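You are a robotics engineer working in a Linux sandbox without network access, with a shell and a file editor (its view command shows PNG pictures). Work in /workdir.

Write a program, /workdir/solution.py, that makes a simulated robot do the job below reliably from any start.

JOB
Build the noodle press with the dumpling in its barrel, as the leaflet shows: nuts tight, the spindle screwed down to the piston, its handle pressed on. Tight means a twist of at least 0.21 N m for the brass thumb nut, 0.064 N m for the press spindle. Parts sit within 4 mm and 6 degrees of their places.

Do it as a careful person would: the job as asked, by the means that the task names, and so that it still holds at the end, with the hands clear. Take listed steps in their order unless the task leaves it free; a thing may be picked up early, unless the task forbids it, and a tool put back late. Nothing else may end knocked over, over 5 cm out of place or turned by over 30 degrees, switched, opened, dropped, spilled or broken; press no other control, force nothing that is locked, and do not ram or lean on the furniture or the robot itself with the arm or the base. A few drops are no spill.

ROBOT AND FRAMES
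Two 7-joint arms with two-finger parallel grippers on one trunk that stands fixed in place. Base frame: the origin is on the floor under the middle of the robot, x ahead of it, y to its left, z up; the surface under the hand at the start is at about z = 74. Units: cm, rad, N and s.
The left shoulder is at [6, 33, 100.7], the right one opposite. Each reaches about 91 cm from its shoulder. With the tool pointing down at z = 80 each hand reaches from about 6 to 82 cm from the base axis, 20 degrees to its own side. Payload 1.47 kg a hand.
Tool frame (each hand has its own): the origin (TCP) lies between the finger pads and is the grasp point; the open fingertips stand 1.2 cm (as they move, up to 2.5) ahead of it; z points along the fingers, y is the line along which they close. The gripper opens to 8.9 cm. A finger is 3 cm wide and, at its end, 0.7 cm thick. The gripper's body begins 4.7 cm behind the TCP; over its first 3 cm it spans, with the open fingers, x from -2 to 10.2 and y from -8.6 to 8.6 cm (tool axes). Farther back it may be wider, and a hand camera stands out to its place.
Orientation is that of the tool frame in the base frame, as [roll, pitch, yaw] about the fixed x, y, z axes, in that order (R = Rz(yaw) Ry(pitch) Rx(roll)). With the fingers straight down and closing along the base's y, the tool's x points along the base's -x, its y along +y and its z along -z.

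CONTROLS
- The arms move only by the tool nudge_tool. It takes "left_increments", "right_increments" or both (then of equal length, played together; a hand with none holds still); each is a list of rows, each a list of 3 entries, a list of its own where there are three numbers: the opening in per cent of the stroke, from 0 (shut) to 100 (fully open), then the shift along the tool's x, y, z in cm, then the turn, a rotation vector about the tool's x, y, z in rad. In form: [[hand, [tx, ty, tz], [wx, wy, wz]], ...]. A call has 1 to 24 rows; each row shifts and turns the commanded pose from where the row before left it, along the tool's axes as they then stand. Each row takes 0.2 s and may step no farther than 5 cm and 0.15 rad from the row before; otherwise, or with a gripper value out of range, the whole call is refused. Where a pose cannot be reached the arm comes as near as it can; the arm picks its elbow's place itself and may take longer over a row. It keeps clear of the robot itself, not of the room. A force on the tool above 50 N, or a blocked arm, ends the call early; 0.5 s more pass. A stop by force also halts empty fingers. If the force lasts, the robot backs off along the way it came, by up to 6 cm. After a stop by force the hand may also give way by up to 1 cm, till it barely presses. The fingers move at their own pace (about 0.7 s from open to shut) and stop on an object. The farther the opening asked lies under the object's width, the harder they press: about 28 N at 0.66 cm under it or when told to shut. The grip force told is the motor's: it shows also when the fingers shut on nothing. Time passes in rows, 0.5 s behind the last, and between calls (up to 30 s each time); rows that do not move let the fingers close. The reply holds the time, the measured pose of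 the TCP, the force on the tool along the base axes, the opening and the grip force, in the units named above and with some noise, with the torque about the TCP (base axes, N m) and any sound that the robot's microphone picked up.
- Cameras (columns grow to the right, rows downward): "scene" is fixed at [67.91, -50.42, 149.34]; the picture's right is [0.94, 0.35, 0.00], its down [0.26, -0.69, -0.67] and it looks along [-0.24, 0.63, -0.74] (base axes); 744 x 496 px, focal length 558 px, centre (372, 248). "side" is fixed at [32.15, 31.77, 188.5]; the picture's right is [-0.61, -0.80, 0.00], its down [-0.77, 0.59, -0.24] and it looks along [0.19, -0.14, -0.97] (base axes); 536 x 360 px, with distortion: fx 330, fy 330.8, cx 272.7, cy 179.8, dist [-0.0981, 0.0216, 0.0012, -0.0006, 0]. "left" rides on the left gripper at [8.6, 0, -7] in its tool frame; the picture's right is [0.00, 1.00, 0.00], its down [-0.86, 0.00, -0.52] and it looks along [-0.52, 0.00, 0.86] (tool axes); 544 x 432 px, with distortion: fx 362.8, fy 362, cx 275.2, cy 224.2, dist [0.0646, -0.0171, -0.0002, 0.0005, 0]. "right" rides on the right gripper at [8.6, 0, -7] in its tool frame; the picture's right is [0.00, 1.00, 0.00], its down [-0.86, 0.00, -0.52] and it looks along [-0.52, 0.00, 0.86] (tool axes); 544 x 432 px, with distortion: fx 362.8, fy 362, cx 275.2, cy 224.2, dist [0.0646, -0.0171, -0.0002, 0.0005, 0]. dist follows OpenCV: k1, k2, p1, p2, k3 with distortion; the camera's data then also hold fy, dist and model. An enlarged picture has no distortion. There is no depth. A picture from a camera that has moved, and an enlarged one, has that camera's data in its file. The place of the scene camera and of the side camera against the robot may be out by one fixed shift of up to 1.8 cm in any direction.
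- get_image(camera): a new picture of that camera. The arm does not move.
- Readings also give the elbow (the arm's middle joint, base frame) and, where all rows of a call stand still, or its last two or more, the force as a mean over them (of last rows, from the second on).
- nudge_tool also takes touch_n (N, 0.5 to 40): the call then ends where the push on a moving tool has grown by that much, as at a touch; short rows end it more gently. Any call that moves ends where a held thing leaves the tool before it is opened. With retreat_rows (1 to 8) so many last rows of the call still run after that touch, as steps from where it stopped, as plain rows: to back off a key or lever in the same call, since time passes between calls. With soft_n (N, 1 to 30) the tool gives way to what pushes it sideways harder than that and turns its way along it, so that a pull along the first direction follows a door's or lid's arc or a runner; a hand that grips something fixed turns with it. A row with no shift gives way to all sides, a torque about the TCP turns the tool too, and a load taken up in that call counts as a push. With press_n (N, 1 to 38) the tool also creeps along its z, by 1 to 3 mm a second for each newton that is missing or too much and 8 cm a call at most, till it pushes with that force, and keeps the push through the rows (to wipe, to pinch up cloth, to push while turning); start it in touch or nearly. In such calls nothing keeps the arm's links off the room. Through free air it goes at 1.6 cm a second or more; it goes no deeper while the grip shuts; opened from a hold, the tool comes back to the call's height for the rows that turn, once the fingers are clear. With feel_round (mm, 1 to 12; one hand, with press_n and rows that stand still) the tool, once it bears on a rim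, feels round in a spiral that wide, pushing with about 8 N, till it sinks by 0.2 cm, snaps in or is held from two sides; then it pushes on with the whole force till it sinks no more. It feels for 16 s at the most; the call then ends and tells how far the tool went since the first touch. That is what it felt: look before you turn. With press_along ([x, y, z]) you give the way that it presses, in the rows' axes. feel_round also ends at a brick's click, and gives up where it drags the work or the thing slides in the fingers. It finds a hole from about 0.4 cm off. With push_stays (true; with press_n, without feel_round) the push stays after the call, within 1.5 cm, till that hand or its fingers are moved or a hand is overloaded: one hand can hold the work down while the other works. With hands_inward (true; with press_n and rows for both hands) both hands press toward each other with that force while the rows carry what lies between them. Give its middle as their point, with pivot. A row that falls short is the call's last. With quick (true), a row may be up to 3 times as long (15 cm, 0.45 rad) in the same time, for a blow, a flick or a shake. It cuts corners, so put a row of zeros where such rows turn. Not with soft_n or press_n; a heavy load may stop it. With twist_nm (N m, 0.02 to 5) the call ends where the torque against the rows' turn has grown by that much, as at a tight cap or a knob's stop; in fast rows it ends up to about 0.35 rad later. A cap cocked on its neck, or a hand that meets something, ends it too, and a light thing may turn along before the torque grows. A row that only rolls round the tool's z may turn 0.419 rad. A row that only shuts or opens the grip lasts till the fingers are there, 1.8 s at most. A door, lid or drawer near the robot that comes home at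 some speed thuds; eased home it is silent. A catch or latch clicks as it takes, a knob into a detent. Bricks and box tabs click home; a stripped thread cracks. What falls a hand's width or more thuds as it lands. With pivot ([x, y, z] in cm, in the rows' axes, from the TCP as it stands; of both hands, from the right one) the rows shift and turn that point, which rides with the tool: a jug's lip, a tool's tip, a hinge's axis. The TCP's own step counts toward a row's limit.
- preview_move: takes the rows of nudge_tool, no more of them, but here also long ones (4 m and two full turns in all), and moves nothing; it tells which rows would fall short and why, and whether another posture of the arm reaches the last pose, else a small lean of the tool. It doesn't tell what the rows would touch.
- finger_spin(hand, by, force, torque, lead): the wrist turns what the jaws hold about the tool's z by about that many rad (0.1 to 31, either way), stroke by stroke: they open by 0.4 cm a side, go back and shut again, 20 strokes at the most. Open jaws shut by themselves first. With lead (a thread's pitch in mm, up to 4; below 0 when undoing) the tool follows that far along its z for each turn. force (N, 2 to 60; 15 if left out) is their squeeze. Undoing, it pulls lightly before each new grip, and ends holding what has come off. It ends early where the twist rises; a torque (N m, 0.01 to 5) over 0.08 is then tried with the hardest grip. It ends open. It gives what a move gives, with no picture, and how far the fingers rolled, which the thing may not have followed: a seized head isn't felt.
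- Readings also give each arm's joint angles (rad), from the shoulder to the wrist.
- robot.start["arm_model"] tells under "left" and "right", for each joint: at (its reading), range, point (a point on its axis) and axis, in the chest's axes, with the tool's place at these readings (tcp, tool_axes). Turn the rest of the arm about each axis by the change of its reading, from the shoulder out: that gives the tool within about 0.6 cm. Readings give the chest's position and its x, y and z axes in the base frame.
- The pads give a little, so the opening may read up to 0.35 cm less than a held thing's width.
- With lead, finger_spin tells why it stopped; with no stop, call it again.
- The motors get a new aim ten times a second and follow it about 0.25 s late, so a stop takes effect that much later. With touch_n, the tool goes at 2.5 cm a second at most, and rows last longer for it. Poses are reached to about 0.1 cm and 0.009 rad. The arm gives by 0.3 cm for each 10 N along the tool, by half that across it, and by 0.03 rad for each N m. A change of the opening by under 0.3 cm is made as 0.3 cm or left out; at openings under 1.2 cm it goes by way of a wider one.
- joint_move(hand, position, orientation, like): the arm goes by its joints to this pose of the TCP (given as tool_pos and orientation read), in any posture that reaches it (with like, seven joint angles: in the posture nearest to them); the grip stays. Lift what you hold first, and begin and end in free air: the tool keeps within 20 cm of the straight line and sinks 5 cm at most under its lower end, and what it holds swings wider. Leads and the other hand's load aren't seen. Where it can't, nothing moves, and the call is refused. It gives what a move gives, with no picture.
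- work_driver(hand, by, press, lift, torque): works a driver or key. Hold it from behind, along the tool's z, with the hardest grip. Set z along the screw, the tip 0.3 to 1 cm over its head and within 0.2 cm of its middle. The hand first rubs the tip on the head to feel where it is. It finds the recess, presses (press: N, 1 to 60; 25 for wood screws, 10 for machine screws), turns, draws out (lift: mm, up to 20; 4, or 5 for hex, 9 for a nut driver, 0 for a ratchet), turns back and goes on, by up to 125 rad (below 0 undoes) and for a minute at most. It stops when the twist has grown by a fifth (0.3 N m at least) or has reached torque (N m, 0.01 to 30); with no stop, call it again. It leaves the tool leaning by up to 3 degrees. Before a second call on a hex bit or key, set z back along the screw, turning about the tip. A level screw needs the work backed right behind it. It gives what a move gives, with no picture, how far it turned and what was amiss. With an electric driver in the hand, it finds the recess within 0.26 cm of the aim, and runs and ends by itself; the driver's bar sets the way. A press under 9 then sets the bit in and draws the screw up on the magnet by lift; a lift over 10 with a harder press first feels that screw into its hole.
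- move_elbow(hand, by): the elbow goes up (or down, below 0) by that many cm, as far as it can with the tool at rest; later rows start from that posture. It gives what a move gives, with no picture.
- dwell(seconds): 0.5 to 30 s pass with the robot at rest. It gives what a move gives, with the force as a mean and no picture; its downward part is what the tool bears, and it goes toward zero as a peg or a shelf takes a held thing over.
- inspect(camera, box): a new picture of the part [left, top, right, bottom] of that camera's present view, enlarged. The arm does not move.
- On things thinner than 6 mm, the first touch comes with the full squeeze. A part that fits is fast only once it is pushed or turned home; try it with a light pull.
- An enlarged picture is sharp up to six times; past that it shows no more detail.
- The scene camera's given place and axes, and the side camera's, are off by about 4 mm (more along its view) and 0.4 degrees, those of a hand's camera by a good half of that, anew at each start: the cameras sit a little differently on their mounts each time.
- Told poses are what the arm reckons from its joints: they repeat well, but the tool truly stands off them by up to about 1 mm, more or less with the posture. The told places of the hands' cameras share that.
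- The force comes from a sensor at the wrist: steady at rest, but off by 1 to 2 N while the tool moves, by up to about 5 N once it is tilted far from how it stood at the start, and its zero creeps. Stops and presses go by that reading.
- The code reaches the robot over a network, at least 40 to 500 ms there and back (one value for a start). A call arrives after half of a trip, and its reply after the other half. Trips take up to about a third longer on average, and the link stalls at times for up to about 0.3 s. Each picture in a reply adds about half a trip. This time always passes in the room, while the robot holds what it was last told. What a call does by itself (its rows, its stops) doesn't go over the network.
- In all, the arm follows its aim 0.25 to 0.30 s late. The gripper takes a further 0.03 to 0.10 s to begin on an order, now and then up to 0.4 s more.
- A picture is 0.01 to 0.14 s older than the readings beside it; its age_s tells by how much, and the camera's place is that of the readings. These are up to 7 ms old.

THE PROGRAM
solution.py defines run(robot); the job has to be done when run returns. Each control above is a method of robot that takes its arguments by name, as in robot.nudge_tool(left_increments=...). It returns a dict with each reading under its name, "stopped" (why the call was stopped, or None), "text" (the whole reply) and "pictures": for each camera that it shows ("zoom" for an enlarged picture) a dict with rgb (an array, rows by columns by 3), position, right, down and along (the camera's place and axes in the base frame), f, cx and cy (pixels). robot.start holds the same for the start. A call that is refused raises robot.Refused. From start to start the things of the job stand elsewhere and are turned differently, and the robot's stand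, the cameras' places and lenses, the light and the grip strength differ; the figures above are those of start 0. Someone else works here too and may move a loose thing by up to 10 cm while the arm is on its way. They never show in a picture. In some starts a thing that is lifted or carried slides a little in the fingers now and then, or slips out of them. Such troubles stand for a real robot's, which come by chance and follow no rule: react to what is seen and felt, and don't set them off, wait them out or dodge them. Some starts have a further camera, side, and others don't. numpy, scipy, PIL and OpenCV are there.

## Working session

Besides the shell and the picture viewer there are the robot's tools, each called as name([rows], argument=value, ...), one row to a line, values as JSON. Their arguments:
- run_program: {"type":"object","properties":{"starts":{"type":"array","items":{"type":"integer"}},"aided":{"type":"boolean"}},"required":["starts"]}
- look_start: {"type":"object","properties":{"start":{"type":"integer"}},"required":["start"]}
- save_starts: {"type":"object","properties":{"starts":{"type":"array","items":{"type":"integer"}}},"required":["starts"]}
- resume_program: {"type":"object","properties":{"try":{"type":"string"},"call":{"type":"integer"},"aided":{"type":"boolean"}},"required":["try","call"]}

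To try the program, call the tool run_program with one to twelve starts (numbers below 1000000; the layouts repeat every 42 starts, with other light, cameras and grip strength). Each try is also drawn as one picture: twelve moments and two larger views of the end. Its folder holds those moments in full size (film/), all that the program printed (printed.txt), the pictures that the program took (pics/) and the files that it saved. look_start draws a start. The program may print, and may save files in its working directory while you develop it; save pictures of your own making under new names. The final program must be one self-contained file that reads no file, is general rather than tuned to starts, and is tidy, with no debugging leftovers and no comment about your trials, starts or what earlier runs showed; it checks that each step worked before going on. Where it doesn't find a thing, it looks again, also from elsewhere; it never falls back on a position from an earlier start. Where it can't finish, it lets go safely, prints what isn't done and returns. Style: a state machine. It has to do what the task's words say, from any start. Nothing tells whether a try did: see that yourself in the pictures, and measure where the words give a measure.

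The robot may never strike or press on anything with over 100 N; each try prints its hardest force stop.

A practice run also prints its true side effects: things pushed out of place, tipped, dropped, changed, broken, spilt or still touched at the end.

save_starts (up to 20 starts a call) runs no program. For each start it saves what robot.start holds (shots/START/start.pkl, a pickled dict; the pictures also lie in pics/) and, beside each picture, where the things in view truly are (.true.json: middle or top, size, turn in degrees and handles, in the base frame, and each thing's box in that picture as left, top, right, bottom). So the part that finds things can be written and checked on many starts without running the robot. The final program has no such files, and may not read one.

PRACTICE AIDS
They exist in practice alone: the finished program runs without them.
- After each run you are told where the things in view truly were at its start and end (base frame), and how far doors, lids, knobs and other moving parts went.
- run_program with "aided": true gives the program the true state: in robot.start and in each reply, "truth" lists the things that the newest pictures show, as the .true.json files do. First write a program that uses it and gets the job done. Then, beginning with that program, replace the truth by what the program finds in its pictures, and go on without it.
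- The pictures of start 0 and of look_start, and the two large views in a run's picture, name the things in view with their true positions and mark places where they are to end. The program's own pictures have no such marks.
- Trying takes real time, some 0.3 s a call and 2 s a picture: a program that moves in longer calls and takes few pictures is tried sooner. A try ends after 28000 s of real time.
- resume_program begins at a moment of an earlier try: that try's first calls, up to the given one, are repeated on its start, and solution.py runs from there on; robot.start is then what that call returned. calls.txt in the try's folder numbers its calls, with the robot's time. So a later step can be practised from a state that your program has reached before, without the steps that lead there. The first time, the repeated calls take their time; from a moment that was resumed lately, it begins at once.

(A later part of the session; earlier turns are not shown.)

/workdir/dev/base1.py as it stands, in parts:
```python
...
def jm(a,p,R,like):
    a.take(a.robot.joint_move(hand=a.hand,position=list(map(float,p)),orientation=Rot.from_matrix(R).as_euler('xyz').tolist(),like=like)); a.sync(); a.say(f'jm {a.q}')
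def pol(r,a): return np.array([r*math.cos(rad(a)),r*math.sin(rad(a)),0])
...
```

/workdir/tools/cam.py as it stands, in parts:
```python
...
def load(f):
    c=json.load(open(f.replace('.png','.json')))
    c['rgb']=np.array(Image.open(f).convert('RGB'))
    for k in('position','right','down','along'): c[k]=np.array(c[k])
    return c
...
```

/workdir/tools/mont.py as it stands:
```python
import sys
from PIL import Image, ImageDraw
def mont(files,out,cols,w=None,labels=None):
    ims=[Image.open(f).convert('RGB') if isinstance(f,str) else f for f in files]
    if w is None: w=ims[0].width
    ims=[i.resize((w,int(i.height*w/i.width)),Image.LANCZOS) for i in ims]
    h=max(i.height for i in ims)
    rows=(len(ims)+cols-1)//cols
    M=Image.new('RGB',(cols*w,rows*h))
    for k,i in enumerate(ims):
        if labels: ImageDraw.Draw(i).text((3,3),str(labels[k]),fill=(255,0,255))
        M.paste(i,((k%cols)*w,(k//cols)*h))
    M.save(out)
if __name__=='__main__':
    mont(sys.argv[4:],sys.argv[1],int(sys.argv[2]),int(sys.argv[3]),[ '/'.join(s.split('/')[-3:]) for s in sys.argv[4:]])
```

View /workdir/v/a.png

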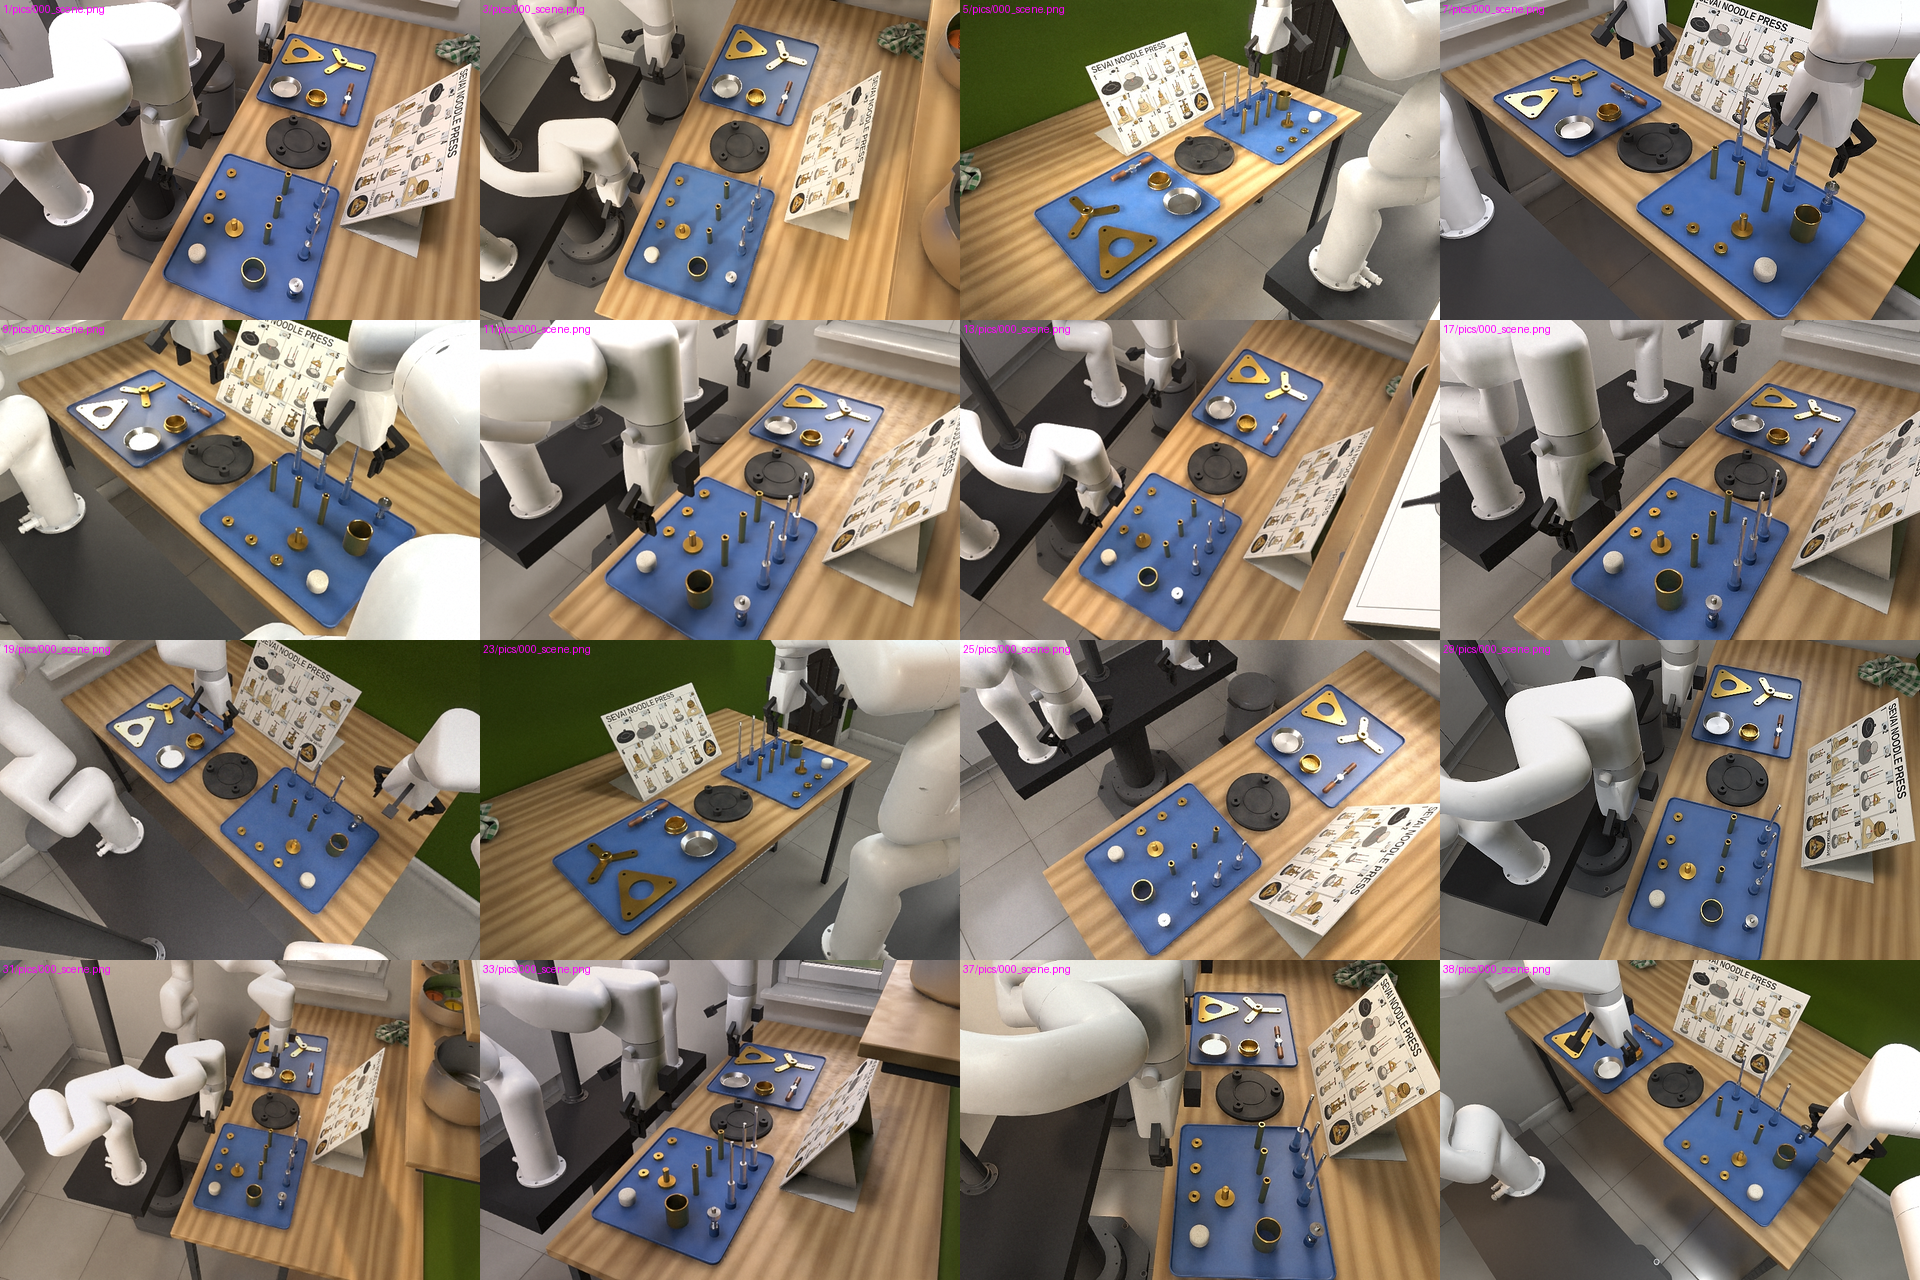

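View /workdir/v/b.png

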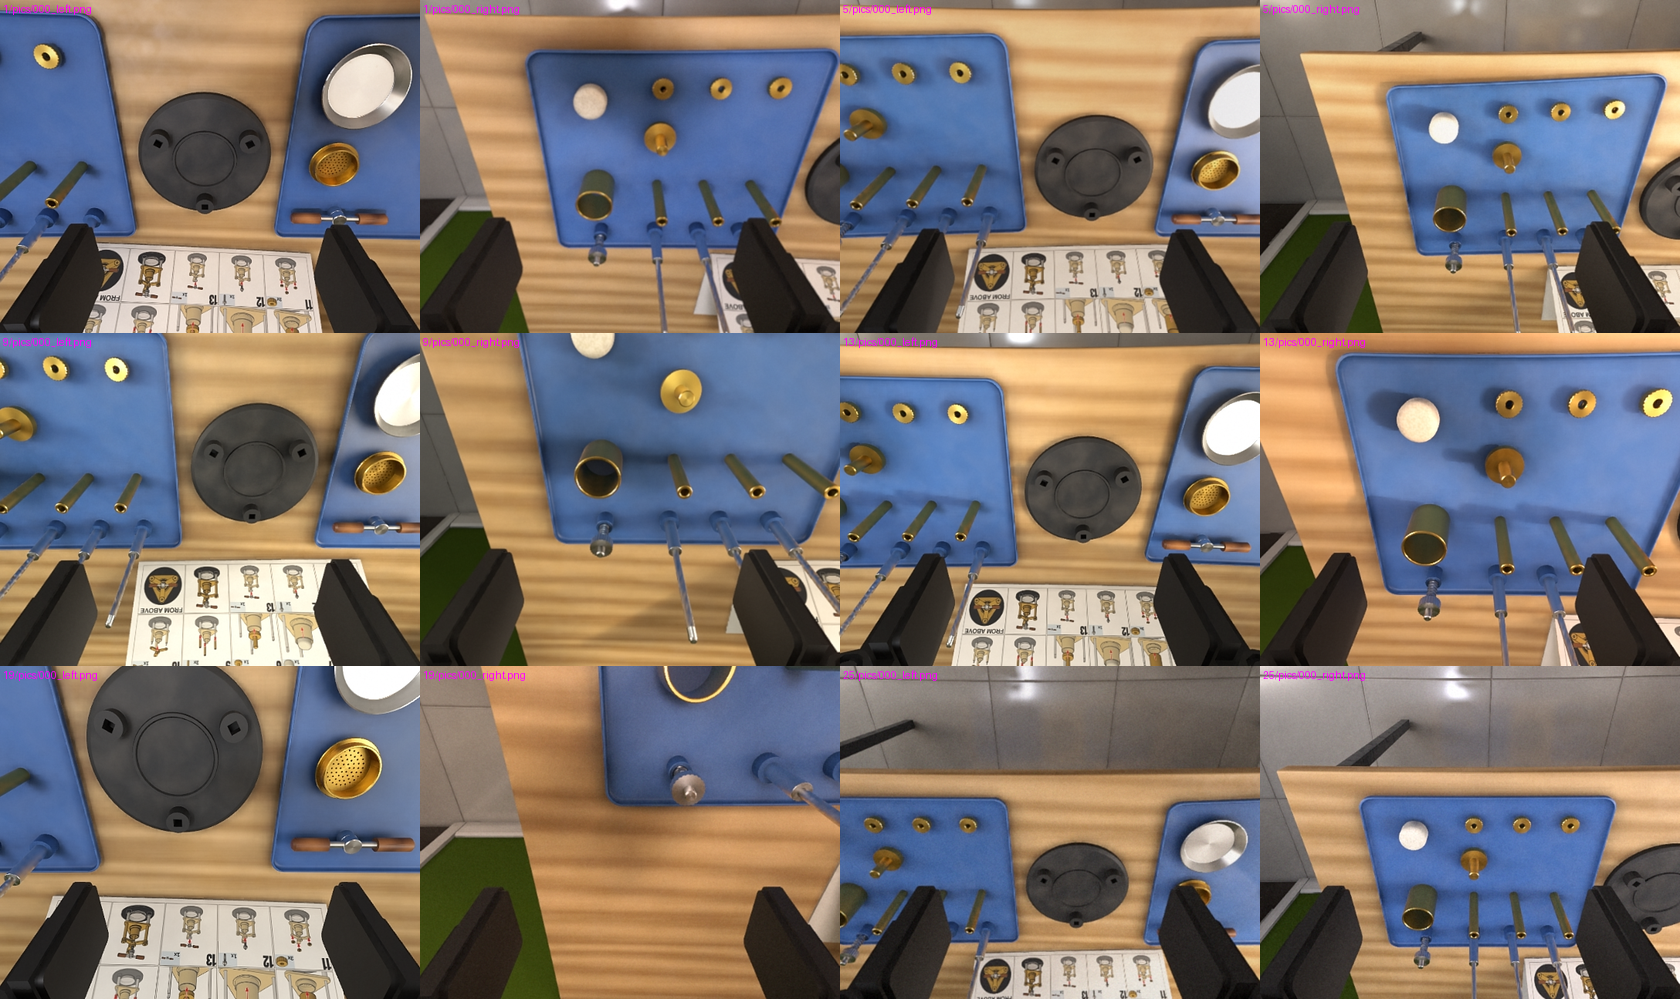

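```bash
mkdir -p /workdir/src; cd /workdir; cat > src/a_geometry.py <<'EOF'
"""Builds the noodle press from the parts on the two trays, in the leaflet's order.

Parts are found by fitting their drawn shapes to the edges in the hand cameras' pictures.
Lengths are in cm, angles in rad, forces in N and twists in N m.
"""
import itertools
import math
from dataclasses import dataclass, field

import cv2
import numpy as np
from scipy.spatial.transform import Rotation

# ---------------------------------------------------------------------------- geometry

UP = np.array([0.0, 0.0, 1.0])
THIRD = 2 * math.pi / 3
rad = math.radians
norm = np.linalg.norm


def rot(vector):
    return Rotation.from_rotvec(vector).as_matrix()


def rotvec(matrix):
    return Rotation.from_matrix(matrix).as_rotvec()


def wrap(angle, period=2 * math.pi):
    return (angle + period / 2) % period - period / 2


def polar(radius, angle, z=0.0):
    return np.array([radius * math.cos(angle), radius * math.sin(angle), z])


def heading(vector):
    return math.atan2(vector[1], vector[0])


class Pose:
    """A place p and a turn R; `a @ b` chains two poses and `a(points)` maps points."""

    def __init__(self, p=(0, 0, 0), R=None):
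        self.p = np.array(p, float)
        self.R = np.eye(3) if R is None else R

    def __matmul__(self, other):
        return Pose(self.p + self.R @ other.p, self.R @ other.R)

    def __call__(self, points):
        return np.asarray(points) @ self.R.T + self.p

    def __add__(self, shift):
        return Pose(self.p + shift, self.R)

    def local(self, points):
        return (np.asarray(points) - self.p) @ self.R

    def inverse(self):
        return Pose(-self.R.T @ self.p, self.R.T)

    @property
    def yaw(self):
        return math.atan2(self.R[1, 0] - self.R[0, 1], self.R[0, 0] + self.R[1, 1])

    @property
    def tilt(self):
        return math.acos(min(1.0, max(-1.0, self.R[2, 2])))


def upright(p=(0, 0, 0), yaw=0.0):
    return Pose(p, rot(yaw * UP))


def tool_axes(facing, lean=0.0, roll=0.0):
    """Fingers down, the camera on the side `facing`, then leant that way and rolled sideways."""
    return rot(facing * UP) @ rot([roll, 0, 0]) @ rot([0, -lean, 0]) @ np.diag([1.0, -1, -1])


class Prism:
    """A convex polygon, grown by a radius that changes with height: (z, radius) pairs."""

    def __init__(self, profile, corners=((0, 0),), pose=None, hole=False):
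        self.z, self.r = np.array(profile, float).T
        self.corners = np.array(corners, float)[:, :2]
        self.pose = pose or Pose()
        self.hole = hole

    def distance(self, points):
        """Roughly the distance of points from the surface, below zero inside."""
        points = self.pose.local(points)
        x, y, z = points[..., 0], points[..., 1], points[..., 2]
        if len(self.corners) == 1:
            across = np.hypot(x - self.corners[0, 0], y - self.corners[0, 1])
        else:
            across, inside = np.inf, len(self.corners) > 2
            for a, b in zip(self.corners, np.roll(self.corners, -1, 0)):
                (ex, ey), dx, dy = b - a, x - a[0], y - a[1]
                t = np.clip((dx * ex + dy * ey) / (ex * ex + ey * ey), 0, 1)
                across = np.minimum(across, np.hypot(dx - t * ex, dy - t * ey))
                inside = inside & (ex * dy > ey * dx)
            across = np.where(inside, -across, across)
        ends = np.maximum(self.z[0] - z, z - self.z[-1]) - (0.1 if self.hole else 0)
        return np.maximum(across - np.interp(z, self.z, self.r), ends)

    def ring(self, z, radius, spacing):
        """Points round the prism at one height, and the tangents there."""
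        def middles(length, least=0):
            count = max(least, round(length / spacing))
            return (np.arange(count) + 0.5) / max(count, 1)

        points, angles = [], []
        after = np.roll(self.corners, -1, 0)
        bend = 2 * math.pi / len(self.corners)
        for a, b in zip(self.corners, after):
            normal = heading(b - a) - math.pi / 2
            run = middles(norm(b - a), 2 if norm(b - a) else 0)
            arc = middles(radius * bend, round(bend * 1.3) if radius else 0)
            points += [a + run[:, None] * (b - a), np.tile(b, (len(arc), 1))]
            angles += [np.full(len(run), normal), normal + bend * arc]
        angles = np.concatenate(angles)
        cos, sin, zero = np.cos(angles), np.sin(angles), np.zeros(len(angles))
        points = np.c_[np.concatenate(points) + radius * np.c_[cos, sin], zero + z]
        return self.pose(points), np.c_[-sin, cos, zero] @ self.pose.R.T

    def flanks(self, eye, spacing):
        """Points on the outline of a round prism's side as seen from eye, and the tangents."""
        eye = self.pose.local(eye) - [*self.corners[0], 0]
        for z0, z1, r0, r1 in zip(self.z, self.z[1:], self.r, self.r[1:]):
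            if len(self.corners) > 1 or self.hole or z1 - z0 < spacing / 2:
                continue
            slope = (r1 - r0) / (z1 - z0)
            cosine = (r0 + slope * (eye[2] - z0)) / (norm(eye[:2]) + 1e-9)
            count = round((z1 - z0) / spacing + 0.5)
            t = ((np.arange(count) + 0.5) / count)[:, None]
            for side in (-1, 1) if abs(cosine) < 1 else ():
                angle = heading(eye) + side * math.acos(cosine)
                a, b = polar(r0, angle, z0), polar(r1, angle, z1)
                points = a + t * (b - a) + [*self.corners[0], 0]
                yield self.pose(points), np.tile(self.pose.R @ (b - a) / norm(b - a), (count, 1))


class Shape:
    """Prisms less the holes in them; of a smooth shape only the outline shows as an edge."""

    def __init__(self, *prisms, smooth=False):
        self.prisms, self.smooth = prisms, smooth
        skin = []
        for prism in prisms:
            levels = np.union1d(prism.z[[0, -1]], np.arange(prism.z[0], prism.z[-1], 1.0))
            skin += [prism.ring(z, np.interp(z, prism.z, prism.r), 0.9)[0] for z in levels]
        self.skin = np.concatenate(skin)
        self.height = self.skin[:, 2].max()
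        self.radius = norm(self.skin[:, :2], axis=1).max()

    def distance(self, points):
        distance = np.inf
        for prism in self.prisms:
            own = prism.distance(points)
            distance = np.maximum(distance, -own) if prism.hole else np.minimum(distance, own)
        return distance

    def hides(self, points, eye, through=False):
        """Which points the shape hides from eye (with through: also which it stands behind)."""
        rays = eye - points
        rays /= norm(rays, axis=1, keepdims=True)
        steps = np.r_[0.06:0.7:0.12, 0.8:4:0.25, 4:max(self.height, self.radius) + 4:0.5]
        steps = np.r_[steps, -steps[:16]] if through else steps
        return self.distance(points[:, None] + steps[:, None] * rays[:, None]).min(1) < -0.012

    def edges(self, eye, spacing):
        """Points on the edges that show from eye, and their tangents, in the shape's frame."""
        found = []
        for prism in self.prisms:
            for z, radius in zip(prism.z, prism.r):
                points, tangents = prism.ring(z, radius, spacing)
                keep = np.ones(len(points), bool)
                for other in self.prisms:
                    if other is not prism and not other.hole and not prism.hole:
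                        keep &= other.distance(points + 0.02 * (self.height / 2 > z) * UP - 0.01 * UP) > 0
                found.append((points[keep], tangents[keep]))
            found += prism.flanks(eye, spacing)
        points, tangents = (np.concatenate(each) for each in zip(*found))
        seen = (np.abs(self.distance(points)) < 0.03) & ~self.hides(points, eye, self.smooth)
        return points[seen], tangents[seen]
EOF
ls runs/004_start0/pics runs/005_start0/pics runs/006_start0/pics runs/007_start0/pics | grep png | tr '\n' ' '; python3 - <<'EOF'
import json,glob
zs=set()
for n in range(42):
    for f in glob.glob(f'/workdir/shots/{n}/pics/*.true.json'):
        d=json.load(open(f)); d=d if isinstance(d,list) else d.get('things',d)
        for t in d: zs.add((t['name'],tuple(t['foot_top_z']),t['size'][2]))
for z in sorted(zs): print(z)
EOF
```

```text
000_left.png 000_right.png 000_scene.png 000_side.png 001_scene.png 004_left.png 006_left.png 000_left.png 000_right.png 000_scene.png 000_side.png 003_left.png 004_zoom.png 005_zoom.png 007_zoom.png 008_zoom.png 009_zoom.png 010_zoom.png 011_zoom.png 012_zoom.png 013_zoom.png 000_left.png 000_right.png 000_scene.png 000_side.png 002_zoom.png 004_zoom.png 007_zoom.png 009_zoom.png 011_zoom.png 014_zoom.png 016_zoom.png 018_zoom.png 021_zoom.png 023_zoom.png 025_zoom.png 028_zoom.png 030_zoom.png 032_zoom.png 035_zoom.png 037_zoom.png 000_left.png 000_right.png 000_scene.png 000_side.png 006_right.png 007_zoom.png 010_zoom.png 012_zoom.png 014_zoom.png 016_zoom.png 019_zoom.png 020_left.png ('brass sleeve', (74.4, 83.9), 9.5)
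('brass thumb nut', (74.4, 75.8), 1.4)
('cast iron press foot', (74.0, 77.2), 3.2)
('catch dish', (74.4, 76.1), 1.7)
('holed die cup', (74.4, 76.8), 2.4)
('press barrel', (74.4, 80.6), 6.2)
('press leg', (74.5, 94.4), 19.9)
('press piston', (74.4, 79.6), 5.2)
('rice dumpling', (74.4, 77.8), 3.4)
('three-armed yoke', (74.4, 76.4), 2.0)
('three-cornered plate', (74.4, 75.2), 0.8)
```

```bash
cd /workdir; cat > src/b_parts.py <<'EOF'


# ------------------------------------------------------------------------------- parts

TABLE = 74.0        # height of the table's top
TRAY = 74.4         # height of the trays' floors
LEG_CIRCLE = 7.2    # from the press's axis to its legs
CORNERS = [polar(LEG_CIRCLE, k * THIRD) for k in range(3)]


def tube(radius, z0, z1, bevel=0.0, **rest):
    """A straight prism with bevelled ends."""
    if not bevel:
        return Prism([(z0, radius), (z1, radius)], **rest)
    end = radius + (bevel if rest.get("hole") else -bevel)
    return Prism([(z0, end), (z0 + bevel, radius), (z1 - bevel, radius), (z1, end)], **rest)


def square(side):
    return [polar(side / math.sqrt(2), (k + 0.5) * math.pi / 2) for k in range(4)]


def along_y(z, sign):
    return Pose([0, 0, z], rot([sign * math.pi / 2, 0, 0]))


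SHAPES = {
    "foot": Shape(
        tube(9.8, 0, 1.4),
        tube(4.8, 1.4, 1.7), tube(4.45, 1.5, 1.7, hole=True),
        *[tube(1.4, 1.4, 3.2, corners=[c]) for c in CORNERS],
        *[tube(0, 1.5, 3.2, corners=square(1.04), pose=upright(c, heading(c)), hole=True) for c in CORNERS]),
    "dish": Shape(Prism([(0, 4.2), (1.7, 5.2)]), Prism([(0.2, 4.05), (1.7, 5.05)], hole=True)),
    "leg": Shape(
        tube(0, 0, 1.7, corners=square(1.0)),
        Prism([(1.7, 0.8), (7.65, 0.8), (7.651, 0.4), (19.8, 0.4), (19.9, 0.3)])),
    "plate": Shape(
        tube(1.6, 0, 0.8, corners=CORNERS), tube(3.05, 0, 0.8, hole=True),
        *[tube(0.465, 0, 0.8, corners=[c], hole=True) for c in CORNERS]),
    "cup": Shape(
        Prism([(0, 3.0), (0.8, 3.0), (0.801, 3.5), (1.0, 3.5), (1.001, 3.03), (2.4, 3.03)]),
        tube(2.73, 0.5, 2.4, hole=True)),
    "barrel": Shape(tube(2.7, 0, 6.2), tube(2.38, 0, 6.2, hole=True)),
    "dumpling": Shape(
        Prism([(0, 1.3), (0.1, 1.7), (0.4, 2.0), (0.8, 2.1), (2.6, 2.1), (3.0, 2.0), (3.3, 1.7), (3.4, 1.3)]),
        smooth=True),
    "piston": Shape(Prism([(0, 2.3), (1.0, 2.3), (1.001, 0.8), (5.2, 0.8)])),
    "sleeve": Shape(tube(0.8, 0, 9.5), tube(0.44, 0, 9.5, hole=True)),
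    "yoke": Shape(
        *[tube(1.3, 0, 0.8, corners=[(0, 0, 0), c]) for c in CORNERS], tube(1.7, 0, 2.0),
        tube(0.7, 0, 2.0, hole=True), *[tube(0.465, 0, 0.8, corners=[c], hole=True) for c in CORNERS]),
    "nut": Shape(tube(1.38, 0, 1.4), tube(0.42, 0, 1.4, hole=True)),
    "spindle": Shape(Prism([(0, 0.65), (6.05, 0.65), (6.051, 1.47), (7.25, 1.47), (7.251, 0.48), (8.5, 0.48)])),
    "handle": Shape(
        tube(1.1, 0, 2.6),
        *[Prism([(1.1, 0.37), (3.1, 0.37), (3.101, 0.9), (7.7, 0.9), (8.0, 0.6)], pose=along_y(2.0, sign))
          for sign in (-1, 1)]),
}


@dataclass(eq=False)
class Body:
    """A part and where it is believed to be."""
    kind: str
    pose: Pose

    @property
    def shape(self):
        return SHAPES[self.kind]
EOF
cat > src/c_vision.py <<'EOF'


# ------------------------------------------------------------------------------ vision

CAMERA = np.array([8.6, 0.0, -7.0])      # a hand camera's place in the tool frame
SIGHT = np.array([-0.516, 0.0, 0.856])   # and the way it looks


def fingertip(width):
    """How far the fingertips stand ahead of the TCP at an opening."""
    return math.sqrt(5.5 ** 2 - (width / 2 - 0.9) ** 2) - 3.0


def hand_boxes(width):
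    """The hand as boxes in the tool frame, [lowest corner, highest corner]; fingers first."""
    end, half = fingertip(width), width / 2
    knuckle = min(half + 5.3, 0.27 * width + 6.2)
    finger = [[(-1.5, half, end - 1), (1.5, half + 0.7, end)],
              [(-1.5, half, end - 4.2), (1.5, half + 1.5, end - 1)],
              [(-1.2, half + 0.3, end - 6), (1.2, half + 2.8, end - 3.0)],
              [(-0.7, half + 1, end - 10), (0.7, knuckle, end - 5.5)]]
    mirrored = [[(lo[0], -hi[1], lo[2]), (hi[0], -lo[1], hi[2])] for lo, hi in finger]
    return np.array(finger + mirrored + [
        [(-2.6, -5.1, -8), (2.6, 5.1, -4.7)], [(-3.6, -5.1, -16), (3.6, 5.1, -8)],
        [(-5.5, -1.6, -12), (-3.2, 1.6, -8.4)], [(-5, -5, -30), (5, 5, -16)],
        [(3.6, -0.5, -13), (6, 0.5, -10.5)], [(6, -0.5, -12), (8.5, 0.5, -9)],
        [(7.6, -1.2, -10), (11, 1.2, -6.7)]], float)


class View:
    """A picture without distortion, its camera's pose, and the hand that carries the camera."""

    def __init__(self, picture, tool=None, width=0.0, mount=np.zeros(6)):
        self.f, self.centre = picture["f"], np.array([picture["cx"], picture["cy"]])
        rgb = np.ascontiguousarray(picture["rgb"], np.uint8)
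        if "dist" in picture:
            def matrix(fy):
                return np.array([[self.f, 0, picture["cx"] - 0.5], [0, fy, picture["cy"] - 0.5], [0, 0, 1]])
            rgb = cv2.undistort(rgb, matrix(picture.get("fy", self.f)), np.array(picture["dist"], float),
                                None, matrix(self.f))
        self.rgb = cv2.GaussianBlur(rgb.astype(np.float32), (0, 0), 0.8)
        self.tone = np.sqrt(self.rgb + 4)
        self.size = np.array(rgb.shape[1::-1])
        axes = np.array([picture[key] for key in ("right", "down", "along")], float).T
        self.told = Pose(picture["position"], Rotation.from_matrix(axes).as_matrix())
        self.tool, self.width, self.fields = tool, width, {}
        self.camera = self.told
        self.remount(mount)

    def remount(self, mount):
        """Corrects the camera's pose by a shift and a turn in the tool frame."""
        if self.tool:
            R = self.tool.R
            self.camera = Pose(self.told.p + R @ mount[:3], rot(R @ mount[3:]) @ self.told.R)

    def project(self, points):
        """Pixel coordinates and depths of points."""
        local = self.camera.local(points)
        depth = np.maximum(local[..., 2], 0.1)
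        return local[..., :2] * (self.f / depth[..., None]) + self.centre - 0.5, depth

    def normals(self, points, tangents):
        """Unit normals, in the picture, of edges through points."""
        step = self.project(points + 0.01 * tangents)[0] - self.project(points)[0]
        return step[:, ::-1] * [1, -1] / (norm(step, axis=1, keepdims=True) + 1e-9)

    def shows(self, points):
        """Which points lie in the picture and not behind the fingers."""
        pixels, depth = self.project(points)
        shown = ((pixels > 5) & (pixels < self.size - 6)).all(-1) & (depth > 1)
        if self.tool:
            rays = self.tool.local(points) - CAMERA + 1e-9
            for box in hand_boxes(self.width)[:8]:
                low, high = (box[0] - CAMERA) / rays, (box[1] - CAMERA) / rays
                enter, leave = np.minimum(low, high).max(-1), np.maximum(low, high).min(-1)
                shown &= (enter > leave) | (enter > 0.98)
        return shown

    @staticmethod
    def sample(image, pixels):
        pixels = pixels.astype(np.float32).reshape(-1, pixels.shape[-2], 2)
        return cv2.remap(image, pixels, None, cv2.INTER_LINEAR)

    def field(self, blur):
        """The edges' direction at each pixel, as a doubled angle's cosine and sine; zero where none."""
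        blur = round(2 ** (round(2 * math.log2(max(blur, 0.7))) / 2), 1)
        if blur not in self.fields:
            tone = cv2.GaussianBlur(self.tone, (0, 0), max(0.3 * blur, 0.3))
            dx, dy = cv2.Sobel(tone, -1, 1, 0, scale=0.125), cv2.Sobel(tone, -1, 0, 1, scale=0.125)
            xx, yy, xy = ((a * b).sum(-1) for a, b in ((dx, dx), (dy, dy), (dx, dy)))
            tensor = cv2.GaussianBlur(np.dstack([xx - yy, 2 * xy, xx + yy]), (0, 0), blur)
            floor = 2 * np.median(tensor[::4, ::4, 2]) + 0.02 / blur
            self.fields[blur] = tensor[..., :2] / (tensor[..., 2:] + floor)
        return self.fields[blur]

    def agreement(self, pixels, normals, blur):
        """How well the picture's edges run as expected at the pixels: 1 fully, 0 by chance."""
        found = self.sample(self.field(blur), pixels)
        return (found[..., 0] * (normals[:, 0] ** 2 - normals[:, 1] ** 2)
                + found[..., 1] * 2 * normals[:, 0] * normals[:, 1])

    def nearest_edges(self, pixels, normals, reach):
        """Distances in pixels along the normals to the likeliest edge, and weights for them."""
        steps = np.linspace(-1, 1, 33) * reach[:, None]
        line = pixels[:, None] + steps[..., None] * normals[:, None]
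        aside = normals[:, None, ::-1] * [1, -1]
        slope = sum(self.sample(self.tone, line + shift * aside + normals[:, None])
                    - self.sample(self.tone, line + shift * aside - normals[:, None])
                    for shift in (-1.5, 0, 1.5))
        strength = norm(slope, axis=-1) / 3
        peak = np.zeros(strength.shape, bool)
        peak[:, 1:-1] = (strength[:, 1:-1] > strength[:, :-2]) & (strength[:, 1:-1] >= strength[:, 2:])
        trust = strength ** 2 / (strength ** 2 + 0.25)
        likely = peak * trust * strength ** 0.3 * np.exp(-2 * np.linspace(-1, 1, 33) ** 2)
        best, rows = np.clip(likely.argmax(1), 1, 31), np.arange(len(pixels))
        before, at, after = (strength[rows, best + k] for k in (-1, 0, 1))
        fine = np.clip((before - after) / (2 * (before - 2 * at + after) - 1e-9), -0.5, 0.5)
        return steps[rows, best] + fine * reach / 16, (peak * trust)[rows, best]


def outline(bodies, view, others=(), spacing=0.25):
    """The bodies' edges that nothing known hides in a view: points and tangents."""
    found, eye = [], view.camera.p
    for body in bodies:
        pose = body.pose
        points, tangents = body.shape.edges(pose.local(eye), spacing * max(1, body.shape.radius / 4))
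        points, tangents = pose(points), tangents @ pose.R.T
        for other in (*bodies, *others):
            if other is not body and len(points):
                shown = ~screens(other, points, eye)
                points, tangents = points[shown], tangents[shown]
        found.append((points, tangents))
    return tuple(np.concatenate(each) for each in zip(*found))


def screens(body, points, eye):
    """Which points a body hides from eye."""
    points, eye = body.pose.local(points), body.pose.local(eye)
    rays = eye - points + 1e-9
    shape = body.shape
    low = ([-shape.radius, -shape.radius, 0] - points) / rays
    high = ([shape.radius, shape.radius, shape.height] - points) / rays
    enter = np.maximum(np.minimum(low, high).max(1), 0.1 / norm(rays, axis=1))
    leave = np.minimum(np.maximum(low, high).min(1), 1)
    near, hidden = enter < leave, np.zeros(len(points), bool)
    if near.any():
        along = np.linspace(enter[near], leave[near], 20).T
        hidden[near] = shape.distance(points[near, None] + along[..., None] * rays[near, None]).min(1) < 0
    return hidden


@dataclass
class Fit:
    motion: Pose        # takes the bodies from where they were believed to where they show
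    score: float        # agreement of the pictures' edges with theirs, up to 1
    mount: np.ndarray   # the camera's correction, where that was fitted too


def fit(views, bodies, frame, play, reach, others=(), mount_play=np.zeros(6)):
    """Moves bodies, as one, onto the edges in the views.

    play holds the likely shifts along and turns about the axes of frame, and mount_play the
    same for the camera on its mount; edges are sought within reach.
    """
    play = np.r_[play, mount_play]
    free, x, motion = play > 0, np.zeros(12), Pose()
    for turn in range(7):
        if turn in (0, 3):
            moved = [Body(body.kind, motion @ body.pose) for body in bodies]
            edges = [outline(moved, view, others) for view in views]
            edges = [(motion.local(points), tangents @ motion.R) for points, tangents in edges]
        rows, errors, weights, scores = [], [], [], []
        for view, (points, tangents) in zip(views, edges):
            points, tangents = motion(points), tangents @ motion.R.T
            shown = view.shows(points)
            if not shown.any():
                continue
            points, (pixels, depth) = points[shown], view.project(points[shown])
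            normals = view.normals(points, tangents[shown])
            error, weight = view.nearest_edges(pixels, normals, np.maximum(reach * view.f / depth, 3))
            slant = -((pixels - view.centre) * normals).sum(1) / view.f
            across = np.c_[normals, slant] @ view.camera.R.T
            axes = view.tool.R if view.tool else np.eye(3)
            rows.append(np.c_[across @ frame.R, np.cross(points - motion(frame.p), across) @ frame.R,
                              -across @ axes, -np.cross(points - view.camera.p, across) @ axes])
            errors.append(error * depth / view.f)
            weights.append(weight)
            scores.append(view.agreement(pixels, normals, 0.04 * view.f / depth.mean()).ravel())
        if sum(map(len, rows)) < 20:
            return Fit(Pose(), 0.0, np.zeros(6))
        rows, errors, weights = np.concatenate(rows)[:, free], np.concatenate(errors), np.concatenate(weights)
        step, prior = np.zeros(free.sum()), play[free] ** -2
        for scale in np.array([1, 0.5, 0.3, 0.25]) * reach:
            weight = weights / (1 + ((errors - rows @ step) / scale) ** 2) ** 2 / 0.1 ** 2
            step = np.linalg.solve(rows.T * weight @ rows + np.diag(prior),
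                                   rows.T @ (weight * errors) - prior * x[free])
        x[free] += step
        motion = frame @ Pose(x[:3], rot(x[3:6])) @ frame.inverse()
        if mount_play.any():
            for view in views:
                view.remount(x[6:])
        reach = max(0.6 * reach, 0.12)
    return Fit(motion, float(np.concatenate(scores).mean()), x[6:])
EOF
cat > tools/vis.py <<'EOF'
import sys,json,glob,os,time,importlib.util,pickle
import numpy as np,cv2
from PIL import Image
sys.path.insert(0,'/workdir/tools')
src=''.join(open(f).read() for f in sorted(glob.glob('/workdir/src/[a-y]_*.py')))
open('/tmp/sol_mod.py','w').write(src)
sys.path.insert(0,'/tmp')
from sol_mod import *
import sol_mod as S
from mont import mont
np.set_printoptions(suppress=True,precision=3,linewidth=200)
CAMR=np.array([[0,1,0],[-0.8564,0,-0.5163],[-0.5163,0,0.8564]]).T
def pic(f):
    c=json.load(open(f.replace('.png','.json'))); c['rgb']=np.array(Image.open(f).convert('RGB')); return c
def toolof(c):
    R=np.array([c['right'],c['down'],c['along']]).T@CAMR.T
    R=Rotation.from_matrix(R).as_matrix()
    return Pose(np.array(c['position'])-R@CAMERA,R)
def load(f,width=8.89,mount=np.zeros(6),tool=None):
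    c=pic(f)
    if tool is None and ('left' in os.path.basename(f) or 'right' in os.path.basename(f)): tool=toolof(c)
    v=View(c,tool,width,mount); v.name=f; return v
def draw(view,bodies,others=(),k=2,crop=None,spacing=0.25,out=700):
    im=np.clip(view.rgb,0,255).astype(np.uint8)
    P,T=outline(bodies,view,others,spacing); s=view.shows(P); uv=view.project(P)[0]
    if crop is None: lo=np.zeros(2); sz=view.size.astype(float)
    else:
        u=uv[s] if s.any() else uv
        c=(u.min(0)+u.max(0))/2; h=(u.max(0)-u.min(0)).max()/2*1.12+6; lo=c-h; sz=np.array([2*h,2*h]); k=out/(2*h)
    M=np.array([[k,0,-lo[0]*k],[0,k,-lo[1]*k]])
    im=cv2.warpAffine(im,M,(int(sz[0]*k),int(sz[1]*k)),flags=cv2.INTER_CUBIC)
    for p,ok in zip(uv,s):
        q=((p-lo)*k*16).astype(int)
        if np.abs(q).max()<1e6: cv2.circle(im,tuple(map(int,q)),20,(255,0,0) if ok else (0,255,255),-1,cv2.LINE_AA,4)
    return Image.fromarray(im)
EOF
python3 tools/mont.py v/a.png 6 320 runs/004_start0/pics/00[046]_left.png runs/005_start0/pics/003_left.png runs/007_start0/pics/020_left.png $(ls runs/00[89]*/pics/*left.png runs/01[0-3]*/pics/*left.png | grep -v 000_) 
```

```text
(no output)
```

View /workdir/v/a.png

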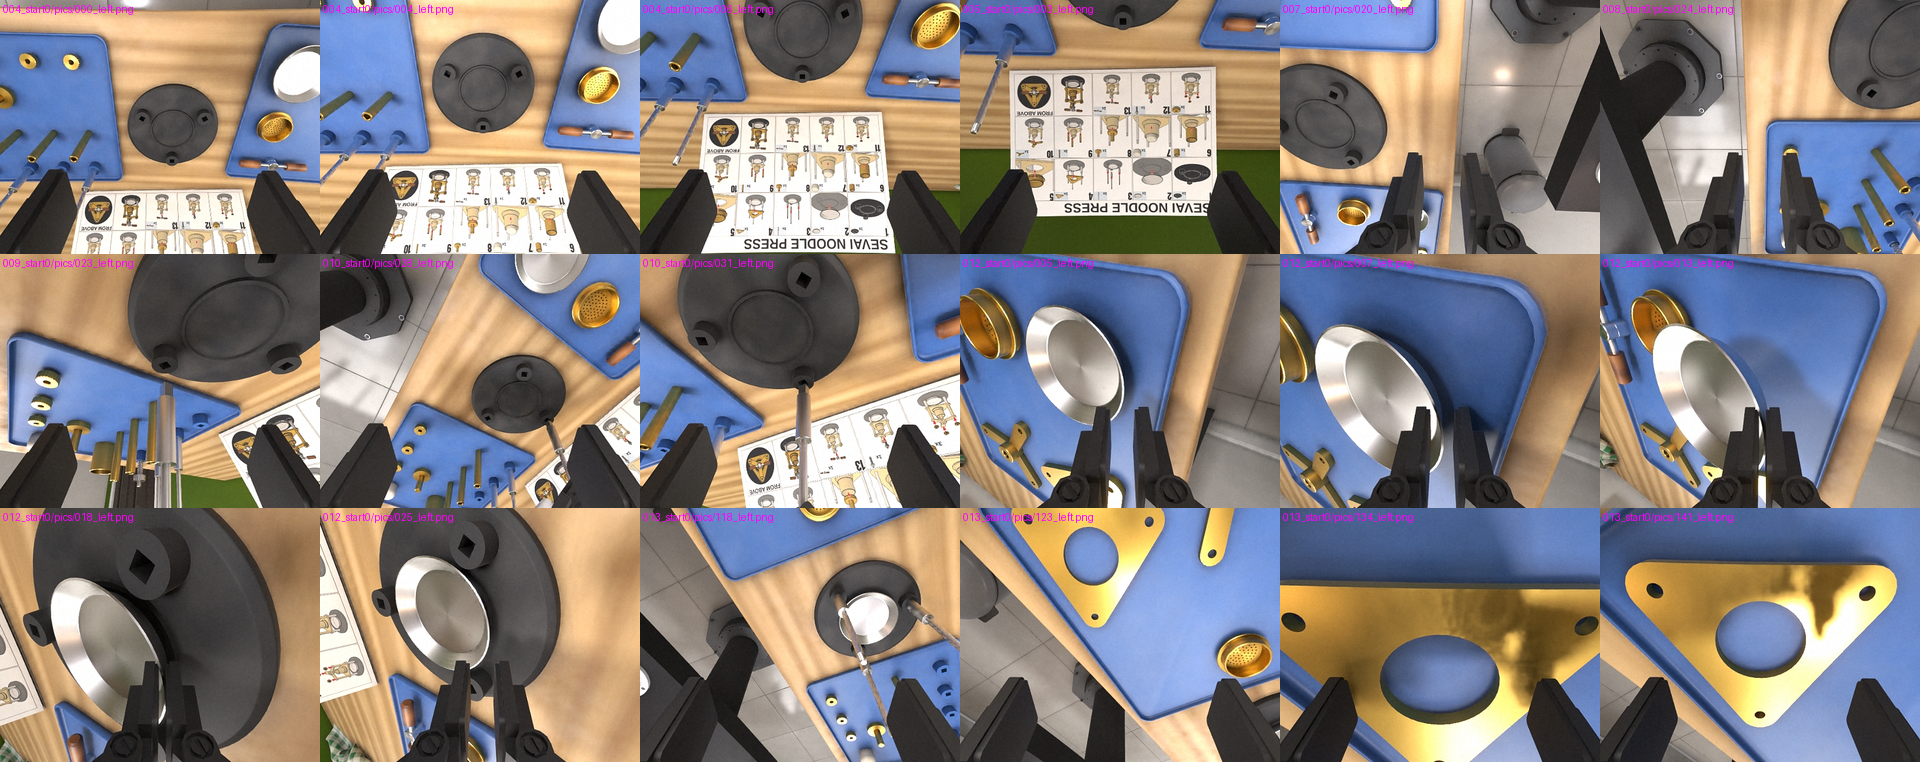

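```bash
cd /workdir; cat > /tmp/c.py <<'EOF'
import sys; sys.path.insert(0,'/workdir/tools')
from vis import *
fs=[('004','000',8.89),('004','004',8.89),('004','006',8.89),('007','020',1.5),('008','024',1.5),('009','023',8.89),('010','024',8.89),('010','031',8.89),('012','018',0.2),('012','025',1.3)]
V=[]
for r,n,w in fs:
    g=glob.glob(f'runs/{r}_start0/pics/{n}_left.png') or sorted(glob.glob(f'runs/{r}_start0/pics/02*_left.png'))
    V.append(load(g[0],w))
foot=Body('foot',upright([61.2,25,74]))
t=time.time()
F=fit(V,[foot],foot.pose,[1,1,0.3,0,0,0.05],0.6,mount_play=np.array([.3,.3,.3,.006,.006,.006]))
print(time.time()-t,F.score,F.mount,(F.motion@foot.pose).p,(F.motion@foot.pose).yaw)
foot.pose=F.motion@foot.pose
for v in V:
    G=fit([v],[foot],foot.pose,[1,1,0,0,0,0.05],0.3); print(v.name,G.score,(G.motion@foot.pose).p-foot.pose.p,(G.motion@foot.pose).yaw)
mont([draw(V[i],[foot],crop=1,out=640) for i in (1,3,5,7,8,9)],'v/a.png',3)
EOF
python3 /tmp/c.py
```

```text
0.48050928115844727 0.6384745104119377 [-0.164 -0.114  0.469  0.001 -0.007 -0.005] [61.148 24.964 73.837] 0.003574144996479547
runs/004_start0/pics/000_left.png 0.7365869868276113 [0.078 0.02  0.   ] -0.004787723997026893
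runs/004_start0/pics/004_left.png 0.7581571139177867 [0.01  0.008 0.   ] 0.0017235250746458187
runs/004_start0/pics/006_left.png 0.6315921689956239 [-0.002 -0.008  0.   ] 0.0019431682220723294
runs/007_start0/pics/020_left.png 0.7499852943836625 [ 0.007 -0.013  0.   ] -0.0011979688556783283
runs/008_start0/pics/024_left.png 0.7632808609478531 [-0.008  0.061  0.   ] 0.027857577436997388
runs/009_start0/pics/023_left.png 0.5781735912535795 [0.033 0.033 0.   ] 0.0019915252234845916
runs/010_start0/pics/028_left.png 0.6398124794057369 [-0.04 -0.03  0.  ] -0.009368187281638485
runs/010_start0/pics/031_left.png 0.5956920878816404 [-0.033 -0.044  0.   ] 0.003411191221544982
runs/012_start0/pics/018_left.png 0.45882002620607926 [-0.004  0.008  0.   ] 0.024242839376292645
runs/012_start0/pics/025_left.png 0.461345988171538 [ 0.017 -0.023  0.   ] 0.01003676962731081
```

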